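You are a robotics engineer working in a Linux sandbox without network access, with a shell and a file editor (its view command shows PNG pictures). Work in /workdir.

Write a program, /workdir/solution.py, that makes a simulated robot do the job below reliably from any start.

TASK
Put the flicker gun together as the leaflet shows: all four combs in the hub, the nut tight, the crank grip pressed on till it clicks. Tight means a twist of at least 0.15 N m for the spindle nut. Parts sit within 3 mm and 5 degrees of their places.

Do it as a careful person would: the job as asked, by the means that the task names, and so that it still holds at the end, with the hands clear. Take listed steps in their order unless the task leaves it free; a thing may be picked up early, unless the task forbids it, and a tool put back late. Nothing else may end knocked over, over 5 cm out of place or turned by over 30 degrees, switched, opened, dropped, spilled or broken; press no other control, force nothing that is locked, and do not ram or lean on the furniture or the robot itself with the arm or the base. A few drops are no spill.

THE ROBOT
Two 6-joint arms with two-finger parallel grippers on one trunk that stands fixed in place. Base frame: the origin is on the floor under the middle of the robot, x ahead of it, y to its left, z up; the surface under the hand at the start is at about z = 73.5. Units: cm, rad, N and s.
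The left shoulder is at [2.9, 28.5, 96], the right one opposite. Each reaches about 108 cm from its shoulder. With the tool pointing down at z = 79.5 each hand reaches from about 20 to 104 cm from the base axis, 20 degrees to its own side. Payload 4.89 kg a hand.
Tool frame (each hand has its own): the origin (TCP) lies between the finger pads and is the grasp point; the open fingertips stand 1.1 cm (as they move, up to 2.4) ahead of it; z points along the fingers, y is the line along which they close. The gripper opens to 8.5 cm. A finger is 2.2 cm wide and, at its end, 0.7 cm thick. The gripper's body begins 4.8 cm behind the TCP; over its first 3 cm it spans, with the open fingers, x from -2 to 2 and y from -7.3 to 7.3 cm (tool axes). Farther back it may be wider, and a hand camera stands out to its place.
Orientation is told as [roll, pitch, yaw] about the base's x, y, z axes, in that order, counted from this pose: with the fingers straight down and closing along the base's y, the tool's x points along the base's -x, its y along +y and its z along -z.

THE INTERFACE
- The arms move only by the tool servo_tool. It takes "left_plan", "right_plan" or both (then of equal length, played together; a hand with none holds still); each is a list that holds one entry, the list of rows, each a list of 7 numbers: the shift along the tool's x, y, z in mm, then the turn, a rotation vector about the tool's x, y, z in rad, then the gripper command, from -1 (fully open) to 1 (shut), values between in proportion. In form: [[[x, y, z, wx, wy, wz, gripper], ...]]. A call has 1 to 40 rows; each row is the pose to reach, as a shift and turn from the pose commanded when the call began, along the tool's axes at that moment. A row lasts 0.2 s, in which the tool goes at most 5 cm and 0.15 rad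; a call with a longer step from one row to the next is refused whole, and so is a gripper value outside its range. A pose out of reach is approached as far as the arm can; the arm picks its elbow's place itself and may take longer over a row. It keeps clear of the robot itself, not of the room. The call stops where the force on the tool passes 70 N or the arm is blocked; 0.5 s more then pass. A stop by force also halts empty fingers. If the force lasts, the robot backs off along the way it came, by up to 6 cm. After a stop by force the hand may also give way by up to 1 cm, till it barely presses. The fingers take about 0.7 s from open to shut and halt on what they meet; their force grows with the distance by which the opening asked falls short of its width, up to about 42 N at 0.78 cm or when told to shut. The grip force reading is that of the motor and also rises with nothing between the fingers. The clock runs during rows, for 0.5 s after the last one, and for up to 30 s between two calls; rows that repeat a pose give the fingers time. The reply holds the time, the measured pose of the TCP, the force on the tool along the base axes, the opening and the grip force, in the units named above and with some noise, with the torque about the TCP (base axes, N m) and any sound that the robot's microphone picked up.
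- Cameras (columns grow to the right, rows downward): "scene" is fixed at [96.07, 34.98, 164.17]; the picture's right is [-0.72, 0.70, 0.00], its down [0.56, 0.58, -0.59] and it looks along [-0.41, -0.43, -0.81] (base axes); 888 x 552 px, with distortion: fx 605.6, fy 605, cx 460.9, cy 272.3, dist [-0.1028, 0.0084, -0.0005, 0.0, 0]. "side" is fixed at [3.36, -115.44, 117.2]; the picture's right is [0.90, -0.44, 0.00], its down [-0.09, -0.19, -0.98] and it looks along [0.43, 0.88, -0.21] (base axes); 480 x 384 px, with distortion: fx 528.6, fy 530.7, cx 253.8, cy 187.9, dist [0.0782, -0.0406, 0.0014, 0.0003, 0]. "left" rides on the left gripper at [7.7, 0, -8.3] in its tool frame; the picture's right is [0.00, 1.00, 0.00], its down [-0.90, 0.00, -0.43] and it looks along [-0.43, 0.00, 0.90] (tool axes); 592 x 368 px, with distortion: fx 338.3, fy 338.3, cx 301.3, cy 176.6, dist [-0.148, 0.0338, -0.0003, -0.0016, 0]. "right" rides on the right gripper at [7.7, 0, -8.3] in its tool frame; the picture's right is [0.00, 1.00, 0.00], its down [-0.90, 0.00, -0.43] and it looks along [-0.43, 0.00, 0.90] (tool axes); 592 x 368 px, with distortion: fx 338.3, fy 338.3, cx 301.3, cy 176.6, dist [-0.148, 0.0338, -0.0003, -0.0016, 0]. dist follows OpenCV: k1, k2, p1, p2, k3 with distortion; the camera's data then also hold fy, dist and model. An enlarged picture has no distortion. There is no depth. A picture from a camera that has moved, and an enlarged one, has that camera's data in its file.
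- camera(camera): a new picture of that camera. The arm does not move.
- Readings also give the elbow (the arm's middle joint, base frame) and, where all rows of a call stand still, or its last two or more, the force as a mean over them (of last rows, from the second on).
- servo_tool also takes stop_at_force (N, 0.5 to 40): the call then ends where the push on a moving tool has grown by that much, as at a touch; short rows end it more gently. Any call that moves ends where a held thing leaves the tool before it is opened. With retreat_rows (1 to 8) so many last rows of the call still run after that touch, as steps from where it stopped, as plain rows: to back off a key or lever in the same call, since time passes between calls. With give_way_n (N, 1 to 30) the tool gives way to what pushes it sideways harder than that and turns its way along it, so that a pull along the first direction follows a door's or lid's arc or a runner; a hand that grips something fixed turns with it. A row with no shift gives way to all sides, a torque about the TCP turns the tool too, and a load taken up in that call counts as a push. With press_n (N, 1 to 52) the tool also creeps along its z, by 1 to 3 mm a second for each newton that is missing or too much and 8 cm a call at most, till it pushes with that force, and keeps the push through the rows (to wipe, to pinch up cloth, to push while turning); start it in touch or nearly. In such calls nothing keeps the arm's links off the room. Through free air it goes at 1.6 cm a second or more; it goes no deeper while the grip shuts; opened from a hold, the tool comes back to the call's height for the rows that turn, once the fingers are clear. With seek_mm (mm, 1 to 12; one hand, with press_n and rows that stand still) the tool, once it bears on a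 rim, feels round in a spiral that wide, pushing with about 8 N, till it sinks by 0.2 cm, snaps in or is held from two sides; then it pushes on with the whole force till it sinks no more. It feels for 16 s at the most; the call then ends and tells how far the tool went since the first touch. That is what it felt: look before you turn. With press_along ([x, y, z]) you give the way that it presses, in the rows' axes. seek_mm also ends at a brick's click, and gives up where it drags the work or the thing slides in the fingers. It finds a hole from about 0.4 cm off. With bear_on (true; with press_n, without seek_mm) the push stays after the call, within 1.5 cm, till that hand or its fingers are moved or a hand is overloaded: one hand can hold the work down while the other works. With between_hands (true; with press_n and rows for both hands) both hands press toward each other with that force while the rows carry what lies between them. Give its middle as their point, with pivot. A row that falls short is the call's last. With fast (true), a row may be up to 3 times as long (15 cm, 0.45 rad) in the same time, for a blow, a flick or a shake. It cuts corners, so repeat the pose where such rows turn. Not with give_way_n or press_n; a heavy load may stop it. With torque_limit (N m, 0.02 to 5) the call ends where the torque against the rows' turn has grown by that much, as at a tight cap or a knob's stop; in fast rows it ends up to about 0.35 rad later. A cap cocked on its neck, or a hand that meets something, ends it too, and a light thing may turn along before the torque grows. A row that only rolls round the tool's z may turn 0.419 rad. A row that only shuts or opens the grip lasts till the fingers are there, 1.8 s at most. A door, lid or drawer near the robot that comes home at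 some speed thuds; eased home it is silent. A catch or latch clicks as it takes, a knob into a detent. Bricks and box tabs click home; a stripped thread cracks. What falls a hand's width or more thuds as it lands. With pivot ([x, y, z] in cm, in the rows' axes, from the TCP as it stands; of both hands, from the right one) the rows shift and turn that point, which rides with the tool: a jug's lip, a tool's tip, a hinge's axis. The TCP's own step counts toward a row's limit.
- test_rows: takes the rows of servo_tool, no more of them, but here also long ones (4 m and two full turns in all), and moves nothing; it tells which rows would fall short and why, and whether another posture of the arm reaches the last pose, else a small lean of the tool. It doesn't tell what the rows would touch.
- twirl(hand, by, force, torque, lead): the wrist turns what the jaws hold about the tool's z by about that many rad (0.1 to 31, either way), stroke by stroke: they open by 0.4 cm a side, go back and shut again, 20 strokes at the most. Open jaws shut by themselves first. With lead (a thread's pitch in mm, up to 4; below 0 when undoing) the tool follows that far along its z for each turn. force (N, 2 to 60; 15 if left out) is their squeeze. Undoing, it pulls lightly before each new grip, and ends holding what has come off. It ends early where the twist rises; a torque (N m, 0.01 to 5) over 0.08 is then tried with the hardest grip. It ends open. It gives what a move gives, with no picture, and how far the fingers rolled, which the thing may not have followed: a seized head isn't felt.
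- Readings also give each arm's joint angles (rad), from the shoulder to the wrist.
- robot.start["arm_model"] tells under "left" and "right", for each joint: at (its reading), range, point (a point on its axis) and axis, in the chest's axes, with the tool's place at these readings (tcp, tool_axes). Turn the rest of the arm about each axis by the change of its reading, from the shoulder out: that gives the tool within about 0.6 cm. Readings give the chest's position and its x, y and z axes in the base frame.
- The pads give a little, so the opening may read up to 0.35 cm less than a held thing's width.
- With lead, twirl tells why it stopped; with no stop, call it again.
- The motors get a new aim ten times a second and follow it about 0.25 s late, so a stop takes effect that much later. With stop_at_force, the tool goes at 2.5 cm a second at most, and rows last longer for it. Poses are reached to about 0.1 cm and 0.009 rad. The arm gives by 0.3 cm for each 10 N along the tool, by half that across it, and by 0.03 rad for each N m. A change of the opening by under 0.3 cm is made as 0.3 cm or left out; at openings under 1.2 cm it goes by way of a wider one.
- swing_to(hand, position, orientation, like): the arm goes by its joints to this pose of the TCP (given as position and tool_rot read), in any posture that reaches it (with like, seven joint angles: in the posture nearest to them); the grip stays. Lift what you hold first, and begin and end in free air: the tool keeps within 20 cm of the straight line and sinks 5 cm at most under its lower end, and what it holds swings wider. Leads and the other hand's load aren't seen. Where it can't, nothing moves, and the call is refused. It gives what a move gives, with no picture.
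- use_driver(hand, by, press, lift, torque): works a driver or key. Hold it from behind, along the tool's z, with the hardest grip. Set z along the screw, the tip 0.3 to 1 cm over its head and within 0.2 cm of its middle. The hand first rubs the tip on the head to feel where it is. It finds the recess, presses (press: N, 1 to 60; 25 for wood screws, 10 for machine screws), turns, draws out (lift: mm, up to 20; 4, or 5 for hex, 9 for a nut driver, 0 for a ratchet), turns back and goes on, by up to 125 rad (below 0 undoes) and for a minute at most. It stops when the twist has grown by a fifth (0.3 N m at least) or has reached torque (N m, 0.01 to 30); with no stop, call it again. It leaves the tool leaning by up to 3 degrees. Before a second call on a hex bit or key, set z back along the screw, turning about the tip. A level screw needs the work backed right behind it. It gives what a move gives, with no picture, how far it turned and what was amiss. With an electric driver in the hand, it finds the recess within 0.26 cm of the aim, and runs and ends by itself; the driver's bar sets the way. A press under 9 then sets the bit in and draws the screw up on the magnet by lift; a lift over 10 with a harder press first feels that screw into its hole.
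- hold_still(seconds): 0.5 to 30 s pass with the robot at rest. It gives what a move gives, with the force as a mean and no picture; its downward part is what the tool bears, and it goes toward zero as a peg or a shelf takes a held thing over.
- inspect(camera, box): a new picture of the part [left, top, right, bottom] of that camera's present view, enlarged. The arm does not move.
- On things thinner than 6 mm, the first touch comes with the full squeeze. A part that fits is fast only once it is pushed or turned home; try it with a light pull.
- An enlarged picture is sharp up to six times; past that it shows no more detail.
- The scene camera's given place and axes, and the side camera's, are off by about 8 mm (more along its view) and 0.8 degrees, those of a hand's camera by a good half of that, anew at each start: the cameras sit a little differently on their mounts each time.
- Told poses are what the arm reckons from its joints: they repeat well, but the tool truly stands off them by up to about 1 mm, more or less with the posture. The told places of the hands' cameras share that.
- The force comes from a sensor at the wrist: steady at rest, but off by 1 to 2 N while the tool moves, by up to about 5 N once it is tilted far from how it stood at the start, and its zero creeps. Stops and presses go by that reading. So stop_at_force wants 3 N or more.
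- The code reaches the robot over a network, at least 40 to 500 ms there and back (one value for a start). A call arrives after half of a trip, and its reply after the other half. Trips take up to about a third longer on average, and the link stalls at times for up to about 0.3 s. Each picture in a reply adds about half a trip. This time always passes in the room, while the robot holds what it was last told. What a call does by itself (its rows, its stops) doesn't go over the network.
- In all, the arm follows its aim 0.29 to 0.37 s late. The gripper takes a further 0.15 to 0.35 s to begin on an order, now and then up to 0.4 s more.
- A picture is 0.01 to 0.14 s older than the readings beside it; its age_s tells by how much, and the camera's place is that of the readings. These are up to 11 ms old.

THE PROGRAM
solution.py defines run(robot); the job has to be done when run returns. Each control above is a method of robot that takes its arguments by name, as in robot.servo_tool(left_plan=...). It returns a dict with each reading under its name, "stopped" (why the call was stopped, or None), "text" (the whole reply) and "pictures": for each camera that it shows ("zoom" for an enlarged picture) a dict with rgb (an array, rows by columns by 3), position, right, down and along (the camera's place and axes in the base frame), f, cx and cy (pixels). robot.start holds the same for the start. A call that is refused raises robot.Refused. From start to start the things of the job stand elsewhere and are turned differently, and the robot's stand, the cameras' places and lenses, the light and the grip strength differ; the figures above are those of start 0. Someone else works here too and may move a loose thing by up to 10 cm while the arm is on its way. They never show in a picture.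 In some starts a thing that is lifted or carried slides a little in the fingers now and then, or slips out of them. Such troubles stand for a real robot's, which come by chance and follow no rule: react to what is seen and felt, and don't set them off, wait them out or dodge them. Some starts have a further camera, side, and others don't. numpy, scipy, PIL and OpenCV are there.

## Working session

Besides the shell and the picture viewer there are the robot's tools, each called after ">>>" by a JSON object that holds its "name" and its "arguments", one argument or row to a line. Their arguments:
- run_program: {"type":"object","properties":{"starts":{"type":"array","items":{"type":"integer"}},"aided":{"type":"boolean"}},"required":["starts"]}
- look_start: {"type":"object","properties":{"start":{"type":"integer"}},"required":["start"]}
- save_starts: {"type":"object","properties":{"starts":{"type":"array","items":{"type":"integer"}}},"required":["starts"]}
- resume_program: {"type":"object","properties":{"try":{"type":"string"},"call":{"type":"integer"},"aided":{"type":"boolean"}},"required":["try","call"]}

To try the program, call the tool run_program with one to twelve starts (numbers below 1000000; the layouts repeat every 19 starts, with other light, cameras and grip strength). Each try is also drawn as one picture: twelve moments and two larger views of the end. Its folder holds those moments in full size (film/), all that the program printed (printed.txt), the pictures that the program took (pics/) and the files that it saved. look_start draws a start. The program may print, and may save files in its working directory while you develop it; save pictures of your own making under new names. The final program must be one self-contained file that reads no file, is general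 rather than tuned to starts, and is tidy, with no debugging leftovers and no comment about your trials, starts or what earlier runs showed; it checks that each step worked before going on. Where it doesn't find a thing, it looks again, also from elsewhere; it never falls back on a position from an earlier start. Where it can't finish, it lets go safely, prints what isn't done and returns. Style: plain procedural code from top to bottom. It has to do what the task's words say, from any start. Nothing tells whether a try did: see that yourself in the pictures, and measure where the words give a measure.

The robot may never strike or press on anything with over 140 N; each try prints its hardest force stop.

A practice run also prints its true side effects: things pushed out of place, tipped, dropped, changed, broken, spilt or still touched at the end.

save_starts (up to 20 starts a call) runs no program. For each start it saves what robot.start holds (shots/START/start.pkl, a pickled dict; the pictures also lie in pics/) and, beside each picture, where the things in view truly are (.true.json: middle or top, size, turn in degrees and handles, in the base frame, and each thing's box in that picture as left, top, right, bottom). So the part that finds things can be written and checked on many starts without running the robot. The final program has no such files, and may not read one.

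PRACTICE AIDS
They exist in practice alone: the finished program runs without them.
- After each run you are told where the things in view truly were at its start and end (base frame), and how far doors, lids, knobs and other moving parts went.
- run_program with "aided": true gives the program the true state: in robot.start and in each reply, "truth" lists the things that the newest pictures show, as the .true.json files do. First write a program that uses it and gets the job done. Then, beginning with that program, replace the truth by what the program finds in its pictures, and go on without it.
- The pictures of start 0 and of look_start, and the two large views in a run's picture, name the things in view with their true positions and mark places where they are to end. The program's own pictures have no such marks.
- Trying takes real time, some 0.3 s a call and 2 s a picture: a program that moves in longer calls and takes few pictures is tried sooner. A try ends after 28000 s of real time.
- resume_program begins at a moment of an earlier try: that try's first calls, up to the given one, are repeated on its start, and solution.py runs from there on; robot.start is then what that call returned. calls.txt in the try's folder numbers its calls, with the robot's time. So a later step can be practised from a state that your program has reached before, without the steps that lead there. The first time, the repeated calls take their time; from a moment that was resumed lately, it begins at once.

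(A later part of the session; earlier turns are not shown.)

```bash
cd /workdir/dev; ls -la . ../tmp | head -100; cat mk.sh; cat p1_geom.py p2_fit.py
```

```text
.:
total 116
drwxr-xr-x 3 agent agent  4096 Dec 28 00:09 .
drwxr-xr-x 8 agent agent  4096 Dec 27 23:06 ..
-rw-r--r-- 1 agent agent  6548 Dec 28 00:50 dbg.py
-rw-r--r-- 1 agent agent  3304 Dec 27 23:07 lib0.py
-rwxr-xr-x 1 agent agent   133 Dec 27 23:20 mk.sh
-rw-r--r-- 1 agent agent   715 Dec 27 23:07 mos.py
-rw-r--r-- 1 agent agent  2778 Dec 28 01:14 off.py
drwxr-xr-x 2 agent agent  4096 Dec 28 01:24 old
-rw-r--r-- 1 agent agent 10641 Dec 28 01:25 p1_geom.py
-rw-r--r-- 1 agent agent  9134 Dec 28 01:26 p2_fit.py
-rw-r--r-- 1 agent agent  8761 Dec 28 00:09 p3_arm.py
-rw-r--r-- 1 agent agent  8404 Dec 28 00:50 p4_plan.py
-rw-r--r-- 1 agent agent  5742 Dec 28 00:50 p5_see.py
-rw-r--r-- 1 agent agent  9761 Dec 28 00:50 p6_job.py
-rw-r--r-- 1 agent agent  1363 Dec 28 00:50 t4.py
-rw-r--r-- 1 agent agent  7814 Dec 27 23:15 vis0.py

../tmp:
total 1398684
drwxr-xr-x 2 agent agent      4096 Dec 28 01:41 .
drwxr-xr-x 8 agent agent      4096 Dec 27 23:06 ..
-rw-r--r-- 1 agent agent      1951 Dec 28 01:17 a.py
-rw-r--r-- 1 agent agent       390 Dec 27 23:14 c.py
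-rw-r--r-- 1 agent agent      1596 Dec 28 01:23 combfit.py
-rw-r--r-- 1 agent agent 664601749 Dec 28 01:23 combs.pkl
-rw-r--r-- 1 agent agent 664657417 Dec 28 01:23 combs2.pkl
-rw-r--r-- 1 agent agent       279 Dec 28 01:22 cv.py
-rw-r--r-- 1 agent agent       977 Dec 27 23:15 drum.pkl
-rw-r--r-- 1 agent agent      2223 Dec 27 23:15 drum.py
-rw-r--r-- 1 agent agent      2314 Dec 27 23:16 drum2.pkl
-rw-r--r-- 1 agent agent       902 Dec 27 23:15 drum2.py
-rw-r--r-- 1 agent agent      1623 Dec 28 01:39 falsepos.py
-rw-r--r-- 1 agent agent      1387 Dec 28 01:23 fin.py
-rw-r--r-- 1 agent agent      6139 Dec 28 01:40 fp0.pkl
-rw-r--r-- 1 agent agent      5269 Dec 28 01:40 fp1.pkl
-rw-r--r-- 1 agent agent      1192 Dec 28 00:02 g.py
-rw-r--r-- 1 agent agent  89530613 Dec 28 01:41 groups.pkl
-rw-r--r-- 1 agent agent      1245 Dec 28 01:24 hold.py
-rw-r--r-- 1 agent agent       764 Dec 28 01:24 hold2.py
-rw-r--r-- 1 agent agent   3312602 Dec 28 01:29 hold_ims.pkl
-rw-r--r-- 1 agent agent      1653 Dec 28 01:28 holdf.py
-rw-r--r-- 1 agent agent   1783934 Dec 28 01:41 m.png
-rw-r--r-- 1 agent agent   1264205 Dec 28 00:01 m2.png
-rw-r--r-- 1 agent agent       594 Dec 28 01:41 nutfit.py
-rw-r--r-- 1 agent agent      1095 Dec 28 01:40 nutv.py
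-rw-r--r-- 1 agent agent      1637 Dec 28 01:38 o0
-rw-r--r-- 1 agent agent      1638 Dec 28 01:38 o1
-rw-r--r-- 1 agent agent       995 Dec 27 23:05 ov.py
-rw-r--r-- 1 agent agent   3311885 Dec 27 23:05 ov0.png
-rw-r--r-- 1 agent agent    407279 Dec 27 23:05 ov18.png
-rw-r--r-- 1 agent agent   3210184 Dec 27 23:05 ov9.png
-rw-r--r-- 1 agent agent      3480 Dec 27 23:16 parts.py
-rw-r--r-- 1 agent agent      1551 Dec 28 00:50 plan_test.py
-rw-r--r-- 1 agent agent      1653 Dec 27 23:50 reach.py
-rw-r--r-- 1 agent agent      1253 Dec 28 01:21 rect.py
-rw-r--r-- 1 agent agent      1946 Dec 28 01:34 sight.py
-rw-r--r-- 1 agent agent      1222 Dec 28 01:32 sight2.py
-rw-r--r-- 1 agent agent      1659 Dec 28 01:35 sight3.py
-rw-r--r-- 1 agent agent      5798 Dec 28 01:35 sightf.py
-rw-r--r-- 1 agent agent       697 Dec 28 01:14 slides.py
-rw-r--r-- 1 agent agent       251 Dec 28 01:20 sv.py
#!/bin/bash
cd /workdir/dev; cat p[0-9]_*.py "$@" > ../solution.py; python3 -c "import ast;ast.parse(open('../solution.py').read())"
"""Put the flicker gun together: hub, four combs, roller, cover, crank, nut, grip.

Parts are found by fitting wire models to the hand cameras' pictures. Lengths are in cm,
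angles in rad, and a pose is a 4 x 4 matrix in the base frame.
"""
from functools import lru_cache

import cv2
import numpy as np
from numpy.linalg import inv, norm
from scipy.spatial import ConvexHull
from scipy.spatial.transform import Rotation

PI = np.pi
UP = np.array([0.0, 0.0, 1.0])


# ---------------------------------------------------------------- poses

def unit(v):
    return v / (norm(v, axis=-1, keepdims=True) + 1e-12)


def wrap(angle, period=2 * PI):
    return (angle + period / 2) % period - period / 2


def frame(point, axes):
    pose = np.eye(4)
    pose[:3, :3], pose[:3, 3] = axes, point
    return pose


def shift(x, y, z):
    return frame([x, y, z], np.eye(3))


def turn(x, y, z):
    return frame([0, 0, 0], Rotation.from_rotvec([x, y, z]).as_matrix())


def turned_about(point, x, y, z):
    return shift(*point) @ turn(x, y, z) @ shift(*-np.asarray(point))


def rotvec(pose):
    return Rotation.from_matrix(pose[:3, :3]).as_rotvec()


def apply(pose, points):
    return np.asarray(points, float) @ pose[:3, :3].T + pose[:3, 3]


def nudged(pose, twist, about):
    """The pose turned by twist[:3] about a point and shifted by twist[3:]."""
    return shift(*twist[3:]) @ turned_about(about, *twist[:3]) @ pose


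def lean_of(axis):
    """The shortest turn that takes the vertical to this axis."""
    return unit(np.cross(UP, axis)) * np.arccos(np.clip(axis[2], -1, 1))


def tilt_of(pose):
    return np.arccos(np.clip(pose[2, 2], -1, 1))


def heading(pose):
    upright = turn(*-lean_of(pose[:3, 2])) @ pose
    return np.arctan2(upright[1, 0], upright[0, 0])


DOWN = turn(0, PI, 0)


def pointing(point, yaw, pitch=0.0):
    """A tool pose with the fingers down."""
    return shift(*point) @ turn(0, 0, yaw) @ turn(0, pitch, 0) @ DOWN


# ---------------------------------------------------------------- wire models
# A model holds edge samples (point, direction, the normals of the two faces that meet there,
# length) and convex hulls that hide what lies behind them.

def circle(radius, x=0.0, y=0.0, sides=40):
    a = np.arange(sides) * 2 * PI / sides
    return np.c_[x + radius * np.cos(a), y + radius * np.sin(a)]


def rectangle(x0, x1, y0, y1):
    return np.array([[x0, y0], [x1, y0], [x1, y1], [x0, y1]], float)


def square(side):
    return rectangle(-side / 2, side / 2, -side / 2, side / 2)


def rounded(side, radius):
    """The outline at this distance round a square."""
    return np.vstack([np.roll(circle(radius, *corner, 8), 4 - 2 * k, 0)[:3] for k, corner in enumerate(square(side))])


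def at_height(outline, z):
    return np.c_[outline, np.full(len(outline), z)]


def sample_edges(a, b, n1, n2, gap):
    length = norm(b - a, axis=1)
    count = np.ceil(length / gap).astype(int)
    i = np.repeat(np.arange(len(a)), count)
    part = np.concatenate([(np.arange(c) + 0.5) / c for c in count])[:, None]
    n1, n2 = np.broadcast_to(n1, a.shape), np.broadcast_to(n2, a.shape)
    return np.hstack([a[i] + part * (b - a)[i], unit(b - a)[i], n1[i], n2[i], (length / count)[i, None]])


def hull(points):
    return np.unique(np.round(ConvexHull(points).equations, 4), axis=0)


def solid(rings, gap=0.25, foot=True, top=True):
    """A convex body through closed outlines, listed from its foot up."""
    ahead = [np.roll(ring, -1, 0) for ring in rings]
    sides = [unit(np.cross(b - a, above - a)) for a, b, above in zip(rings, ahead, rings[1:])]
    faces = [-UP if foot else sides[0]] + sides + [UP if top else sides[-1]]
    edges = [sample_edges(ring, ahead[k], faces[k], faces[k + 1], gap) for k, ring in enumerate(rings)]
    edges += [sample_edges(rings[k], rings[k + 1], np.roll(n, 1, 0), n, gap) for k, n in enumerate(sides)]
    return {"edges": np.vstack(edges), "hulls": [hull(np.vstack(rings))]}


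def prism(outline, z0, z1, gap=0.25):
    return solid([at_height(outline, z0), at_height(outline, z1)], gap)


def lathe(profile, x=0.0, y=0.0, sides=40, **options):
    return solid([at_height(circle(r, x, y, sides), z) for r, z in profile], **options)


def line(points, normal, gap=0.25):
    """An edge drawn on a face, seen whenever that face is."""
    points, normal = np.asarray(points, float), np.asarray(normal, float)
    return {"edges": sample_edges(points[:-1], points[1:], normal, normal / 2, gap), "hulls": []}


def hole(outline, z, side=1):
    return line(at_height(np.vstack([outline, outline[:1]]), z), side * UP)


def moved_hulls(hulls, pose):
    return [planes @ inv(pose) for planes in hulls]


def moved(model, pose):
    e = model["edges"]
    vectors = [e[:, k:k + 3] @ pose[:3, :3].T for k in (3, 6, 9)]
    return {"edges": np.hstack([apply(pose, e[:, :3]), *vectors, e[:, 12:]]),
            "hulls": moved_hulls(model["hulls"], pose)}


def joined(*models):
    return {"edges": np.vstack([m["edges"] for m in models]), "hulls": sum((m["hulls"] for m in models), [])}


def drum_outline(radius, half_mouth, depth=11.0):
    reach = np.arctan2(half_mouth, -depth) - np.arccos(radius / np.hypot(depth, half_mouth))
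    a = np.linspace(-reach, reach, 40)
    return np.vstack([[-depth, -half_mouth], radius * np.c_[np.cos(a), np.sin(a)], [-depth, half_mouth]])


# Every part has its origin at its foot, on the axis that it is put on by.
ROLLER_PIN, OTHER_PIN, CRANK_PIN = (-6.09, 3.4), (-9.19, -3.8), (6.2, 0.0)
SLOT_RADIUS = 1.52
BOARD_OUTLINE, BOARD_THICKNESS = rectangle(-18, 18, -45, 45), 0.9
HOLDERS = [(x, y) for x in (2.0, 9.5) for y in (-20.5, -32.5)]


def drum_model():
    pins = [lathe([(0.3, 0.3), (0.3, 9.7), (0.15, 10.0)], x, y, 16, gap=0.4) for x, y in (ROLLER_PIN, OTHER_PIN)]
    wall = drum_outline(7.9, 5.6)[[0, 1, 7, 14, 20, 27, 34, 40, 41]]
    panels = [hull(np.vstack([at_height(np.array([a, b]) * k, z) for k in (0.96, 1) for z in (0, 8.8)]))
              for a, b in zip(wall, wall[1:])]
    return joined(line(at_height(drum_outline(7.9, 5.6), 8.9), UP, 0.5),
                  line(at_height(drum_outline(7.59, 5.27), 8.9), UP, 0.5),
                  line([[-11, -5.27, 0.29], [-11, 5.27, 0.29]], UP, 0.4),
                  line([[0.91, -8.1, 7.92], [0.91, -12.52, 7.92], [-0.91, -12.52, 7.92], [-0.91, -8.1, 7.92]], UP),
                  prism(square(0.97), 0.3, 12.3, 0.3), lathe([(0.3, 12.3), (0.3, 13.4), (0.2, 13.51)], sides=16),
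                  *pins, {"edges": np.zeros((0, 13)), "hulls": panels})


def hub_model():
    slot = np.array([[2.49, 0.186], [1.983, 0.186], [1.983, 0.463], [1.058, 0.463]])
    slot = np.vstack([slot, slot[::-1] * [1, -1]])
    quarter = joined(line(at_height(slot, 8.4), UP), line(at_height(slot, 0), -UP),
                     *[line([[2.5, y, 0], [2.5, y, 8.4]], [1, 0, 0], 0.4) for y in (-0.186, 0.186)])
    return joined(lathe([(2.5, 0), (2.5, 8.4)]), hole(square(1.105), 8.4), hole(square(1.105), 0, -1),
                  *[moved(quarter, turn(0, 0, k * PI / 2)) for k in range(4)])


def comb_model():
    tines = [prism(rectangle(1.8, 4.89, -0.06, 0.06), z, z + 0.8, 0.4) for z in 0.2 + 1.2 * np.arange(7)]
    spine = [at_height(rounded(0.64, radius), z) for radius, z in
             ((0.002, 0), (0.057, 0.023), (0.08, 0.08), (0.08, 8.32), (0.057, 8.377), (0.002, 8.4))]
    return joined(solid(spine, 0.15), prism(rectangle(0.39, 1.8, -0.08, 0.08), 0.2, 8.2, 0.4), *tines)


def roller_model():
    return joined(lathe([(0.9, 0), (0.9, 8.4)]), hole(circle(0.36), 8.4), hole(circle(0.36), 0, -1))


def cover_model():
    return joined(prism(drum_outline(7.91, 5.6), 0, 0.3, 0.5), lathe([(1.69, 0.3), (1.69, 1.7)]),
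                  hole(circle(0.767), 1.7),
                  *[hole(circle(0.383, x, y, 16), 0.3) for x, y in (ROLLER_PIN, OTHER_PIN)])


def crank_model():
    a, b = np.linspace(-1.522, 1.522, 14), np.linspace(1.522, 2 * PI - 1.522, 18)
    arm = np.vstack([CRANK_PIN + 1.09 * np.c_[np.cos(a), np.sin(a)], 1.39 * np.c_[np.cos(b), np.sin(b)]])
    return joined(prism(arm, 0, 1.0), lathe([(1.34, 1.0), (1.34, 1.8)]), hole(square(1.095), 1.8),
                  hole(square(1.095), 0, -1), lathe([(0.4, 1.0), (0.4, 2.0), (0.255, 2.2)], *CRANK_PIN, 20))


def nut_model():
    return joined(lathe([(0.8, 0), (0.8, 0.5)], top=False), lathe([(1.31, 0.5), (1.31, 1.5), (1.22, 1.6)]),
                  hole(circle(0.333), 1.6), hole(circle(0.333), 0, -1))


def grip_model():
    return joined(lathe([(1.1, 0), (1.1, 1.4)], top=False), hole(circle(0.43), 0, -1),
                  lathe([(1.1, 1.4), (1.55, 3.0), (1.55, 4.3), (1.1, 4.9)], foot=False))


def board_model():
    """The work board with its battens and comb holders; the origin is the middle of its top."""
    battens = [prism(rectangle(x0, x1, y - 0.5, y + 0.5), 0, 0.8, 0.4)
               for x0, x1, y in ((-15, -11, 26), (-15, -11, 31.6), (-3, 9, 22), (-3, 9, 33.2))]
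    cheeks = [prism(rectangle(x + dx - 0.4, x + dx + 0.4, y - 4.2, y - 1.2), 0, 2.0, 0.4)
              for x, y in HOLDERS for dx in (-0.55, 0.55)]
    return joined(line(at_height(np.vstack([BOARD_OUTLINE, BOARD_OUTLINE[0]]), 0), UP, 1.0), *battens, *cheeks)


MODELS = {"drum": drum_model(), "hub": hub_model(), "comb": comb_model(), "roller": roller_model(),
          "cover": cover_model(), "crank": crank_model(), "nut": nut_model(), "grip": grip_model(),
          "board": board_model()}


def fingertip(opening):
    """How far the fingertips stand ahead of the TCP."""
    return np.sqrt(5.715 ** 2 - (opening / 2 - 0.5) ** 2) - 3.24


def box(x0, x1, y0, y1, z0, z1):
    return np.array([[x, y, z] for x in (x0, x1) for y in (y0, y1) for z in (z0, z1)], float)


def gripper_corners(opening):
    """Convex pieces of the hand in the tool frame: six of the fingers, then the body and what it carries."""
    y, tip = opening / 2, fingertip(opening)
    finger = [box(-1.12, 1.12, y, y + 0.8, tip - 3.8, tip),
              np.vstack([box(-0.8, 0.8, y + 0.5, y + 1.3, tip - 1.0, tip - 0.9),
                         box(-1.4, 1.4, y + 0.2, y + 1.8, tip - 4.5, tip - 3.4)]),
              np.vstack([box(-2, 2, y + 0.1, y + 3.1, tip - 5.5, tip - 3.7), box(-2, 2, 0.6, 6.4, -8.5, -7.5)])]
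    return finger + [piece * [1, -1, 1] for piece in finger] + [
        box(-2, 2, -2.6, 2.6, -7.8, -4.8), box(-3.9, 3.9, -4.5, 4.5, -19, -7.0), box(3.9, 10.0, -3.2, 3.2, -13, -7.4),
        box(-6, -3.9, -3, 3, -13.5, -8.5)]


@lru_cache(None)
def gripper_hulls(opening):
    return [hull(piece) for piece in gripper_corners(opening)]


def points_of(name, pose):
    return apply(pose, MODELS[name]["edges"][::5, :3])


# ---------------------------------------------------------------- fitting models to pictures

def project(view, points):
    local = apply(inv(view["camera"]), points)
    return local[..., :2] / np.maximum(local[..., 2:], 0.1) * view["f"] + view["centre"]


def point_at(view, pixel, z):
    """Where the ray through a pixel meets the height z."""
    eye = view["camera"][:3, 3]
    ray = view["camera"][:3, :3] @ np.append((np.asarray(pixel) - view["centre"]) / view["f"], 1)
    return eye + ray * (z - eye[2]) / ray[2]


def hidden(points, eye, hulls):
    covered = np.zeros(len(points), bool)
    for planes in hulls:
        here = points @ planes[:, :3].T + planes[:, 3] + 0.03
        there = planes[:, :3] @ eye + planes[:, 3] + 0.03
        crossing = here / (here - there + 1e-12)
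        enters = np.where(here > there, crossing, 0).max(1)
        leaves = np.where(here > there, 1, crossing).min(1)
        covered |= np.maximum(enters, 0) < np.minimum(leaves, 1)
    return covered


def visible_edges(model, pose, view):
    """The model's edge samples that show in the view: points, pixels, normals and lengths in pixels."""
    edges, eye = model["edges"], view["camera"][:3, 3]
    own_eye = apply(inv(pose), eye)
    sight = own_eye - edges[:, :3]
    first, second = (sight * edges[:, 6:9]).sum(1) > 0, (sight * edges[:, 9:12]).sum(1) > 0
    sharp = (edges[:, 6:9] * edges[:, 9:12]).sum(1) < 0.75
    edges = edges[(first ^ second) | (first & second & sharp)]
    pixels = project(view, apply(pose, edges[:, :3]))
    edges = edges[((pixels > 4) & (pixels < view["size"] - 5)).all(1)]
    edges = edges[~hidden(edges[:, :3], own_eye, model["hulls"])]
    edges = edges[~hidden(apply(pose, edges[:, :3]), eye, view["blockers"])]
    points = apply(pose, edges[:, :3])
    pixels = project(view, points)
    run = project(view, apply(pose, edges[:, :3] + 0.01 * edges[:, 3:6])) - pixels
    return points, pixels, unit(run)[:, ::-1] * [1, -1], norm(run, axis=1) * 100 * edges[:, 12]


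def shares(normals, lengths):
    """How much each edge sample counts in a match; edges that run in a rare direction count more."""
    spread = normals.T @ (normals * lengths[:, None]) / lengths.sum() + 0.1 * np.eye(2)
    weights = lengths * (normals @ inv(spread) * normals).sum(1)
    return weights / weights.sum()


def add_gradients(view):
    smooth = cv2.GaussianBlur(np.sqrt(view["rgb"].astype(np.float32) + 8), (0, 0), 1.0)
    view["gx"] = cv2.Sobel(smooth, cv2.CV_32F, 1, 0, scale=1 / 8)
    view["gy"] = cv2.Sobel(smooth, cv2.CV_32F, 0, 1, scale=1 / 8)
    view["noise"] = max(float(np.percentile(norm(view["gx"], axis=2), 40)), 0.01)


def nearest_edges(view, pixels, normals, reach):
    """For each pixel the offset along its normal to a picture edge that runs its way, and how clear that is."""
    steps = np.arange(-reach - 1, reach + 2.0)
    probes = (pixels[:, None] + steps[:, None] * normals[:, None]).astype(np.float32)
    gx, gy = (cv2.remap(view[g], probes[..., 0], probes[..., 1], cv2.INTER_LINEAR) for g in ("gx", "gy"))
    nx, ny = normals[:, None, :1], normals[:, None, 1:]
    across, along = norm(gx * nx + gy * ny, axis=2), norm(gx * ny - gy * nx, axis=2)
    before, peak, after = across[:, :-2], across[:, 1:-1], across[:, 2:]
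    is_edge = (peak >= before) & (peak > after) & (along[:, 1:-1] < 0.45 * peak)
    clear = is_edge * peak ** 2 / (peak ** 2 + (3 * view["noise"]) ** 2)
    best = np.arange(len(pixels)), (clear * peak ** 0.25 * np.exp(-(steps[1:-1] / reach) ** 2)).argmax(1)
    fine = 0.5 * (before - after)[best] / np.minimum((before - 2 * peak + after)[best], -1e-9)
    return steps[1:-1][best[1]] + fine * is_edge[best], clear[best]


def edge_equations(model, pose, view, reach):
    """Edge points, how their pixels move along the normals per cm, the offsets found, and weights."""
    points, pixels, normals, lengths = visible_edges(model, pose, view)
    if not len(points):
        return points, points, lengths, lengths
    offsets, clear = nearest_edges(view, pixels, normals, reach)
    local = apply(inv(view["camera"]), points)
    slope = np.c_[normals, -(normals * local[:, :2]).sum(1) / local[:, 2]] * view["f"] / local[:, 2:]
    return points, slope @ view["camera"][:3, :3].T, offsets, clear * np.minimum(lengths / 5, 1)


def robust_solution(rows, offsets, weights, reach, stiffness, pull):
    step = np.zeros(rows.shape[1])
    for scale in np.geomspace(reach, max(0.7, reach / 5), 6):
        w = weights / (1 + ((rows @ step - offsets) / scale) ** 2) ** 2
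        step = np.linalg.solve(rows.T @ (rows * w[:, None]) + np.diag(stiffness),
                               rows.T @ (w * offsets) + stiffness * pull)
    return step


def middle(model):
    return (model["edges"][:, :3].min(0) + model["edges"][:, :3].max(0)) / 2


FREE = np.array([0.3, 0.3, 0.3, 1.0, 1.0, 1.0])
LEVEL = np.array([1e-5, 1e-5, 0.3, 1.0, 1.0, 1.0])
TIGHT = np.array([0.002, 0.002, 0.002, 0.01, 0.01, 0.01])


def refine(model, pose, views, leeway=FREE, reaches=(10, 6, 4, 3), pivot=None):
    """Move the model onto the edges in the views; leeway is its freedom to turn about the pivot and to shift."""
    gone = np.zeros(6)
    for reach in reaches:
        centre = apply(pose, middle(model)) if pivot is None else pivot
        found = [edge_equations(model, pose, view, reach) for view in views]
        points, slopes, offsets, weights = (np.concatenate(column) for column in zip(*found))
        rows = np.c_[np.cross(points - centre, slopes), slopes]
        step = robust_solution(rows, offsets, weights, reach, 4 / leeway ** 2, -gone)
        gone += step
        pose = nudged(pose, step, centre)
    return pose


def support(model, pose, view):
    """The share of the model's visible edges that the picture bears out."""
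    _, pixels, normals, lengths = visible_edges(model, pose, view)
    if lengths.sum() < 60:
        return 0.0
    offsets, clear = nearest_edges(view, pixels, normals, 3)
    return float((shares(normals, lengths) * clear * np.exp(-(offsets / 2) ** 2)).sum())


def edge_maps(view, cell):
    """Edge strength in twelve directions, pooled over cells of that many pixels."""
    if ("maps", cell) not in view:
        gx, gy = view["gx"], view["gy"]
        xx, xy, yy = ((a * b).sum(2) for a, b in ((gx, gx), (gx, gy), (gy, gy)))
        maps = []
        for a in np.arange(12) * PI / 12:
            across = xx * np.cos(a) ** 2 + xy * np.sin(2 * a) + yy * np.sin(a) ** 2
            aligned = np.maximum(across - 7 * (xx + yy - across), 0) / (xx + yy + (4 * view["noise"]) ** 2)
            pooled = cv2.dilate(cv2.blur(aligned.astype(np.float32), (3, 3)), np.ones((cell + 1, cell + 1)))
            maps.append(cv2.GaussianBlur(pooled[cell // 2::cell, cell // 2::cell], (0, 0), 0.6))
        view["maps", cell] = np.array(maps) - 0.6 * np.mean(maps, 0)
    return view["maps", cell]


def slide_scores(model, pose, view, cells, cell):
    """How well the model's edges match for each shift in the picture of up to so many cells."""
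    _, pixels, normals, lengths = visible_edges(model, pose, view)
    if lengths.sum() < 40:
        return np.zeros((2 * cells + 1,) * 2)
    chosen = np.searchsorted(np.cumsum(shares(normals, lengths)), (np.arange(120) + 0.5) / 120)
    direction = np.round(np.arctan2(normals[chosen, 1], normals[chosen, 0]) * 12 / PI).astype(int) % 12
    column, row = (pixels[chosen] // cell).astype(int).T
    padded = np.pad(edge_maps(view, cell), [(0, 0), (cells, cells + 1), (cells, cells + 1)])
    windows = np.lib.stride_tricks.sliding_window_view(padded, (2 * cells + 1,) * 2, (1, 2))
    return windows[direction, row, column].mean(0)


def mean_support(model, pose, views):
    return np.mean([support(model, pose, view) for view in views])


def best_support(model, poses, views):
    supports = [mean_support(model, pose, views) for pose in poses]
    return poses[int(np.argmax(supports))], max(supports)


def match(model, guesses, views, span, leeway=FREE, keep=6):
    """The best pose near any of the guesses, and its support; span is how far to search in x, y and z."""
    cell, ranked = 6, []
    centre = np.mean([apply(guess, middle(model)) for guess in guesses], 0)
    step = max(min(cell * norm(centre - view["camera"][:3, 3]) / view["f"] for view in views), max(span) / 25)
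    grid = np.stack(np.meshgrid(*[np.arange(-(s // step), s // step + 1) * step for s in span]), -1).reshape(-1, 3)
    slides = [np.clip(np.round((project(view, centre + grid) - project(view, centre)) / cell), -50, 50).astype(int)
              for view in views]
    for guess in guesses:
        scores = -0.02 * (grid ** 2).sum(1) / (max(span) + step) ** 2
        for view, slide in zip(views, slides):
            cells = np.abs(slide).max()
            scores += slide_scores(model, guess, view, cells, cell)[slide[:, 1] + cells, slide[:, 0] + cells]
        ranked.append((scores.max(), shift(*grid[scores.argmax()]) @ guess))
    ranked.sort(key=lambda entry: -entry[0])
    return best_support(model, [refine(model, pose, views, leeway, (16, 10, 6, 4, 3)) for _, pose in ranked[:keep]], views)
```

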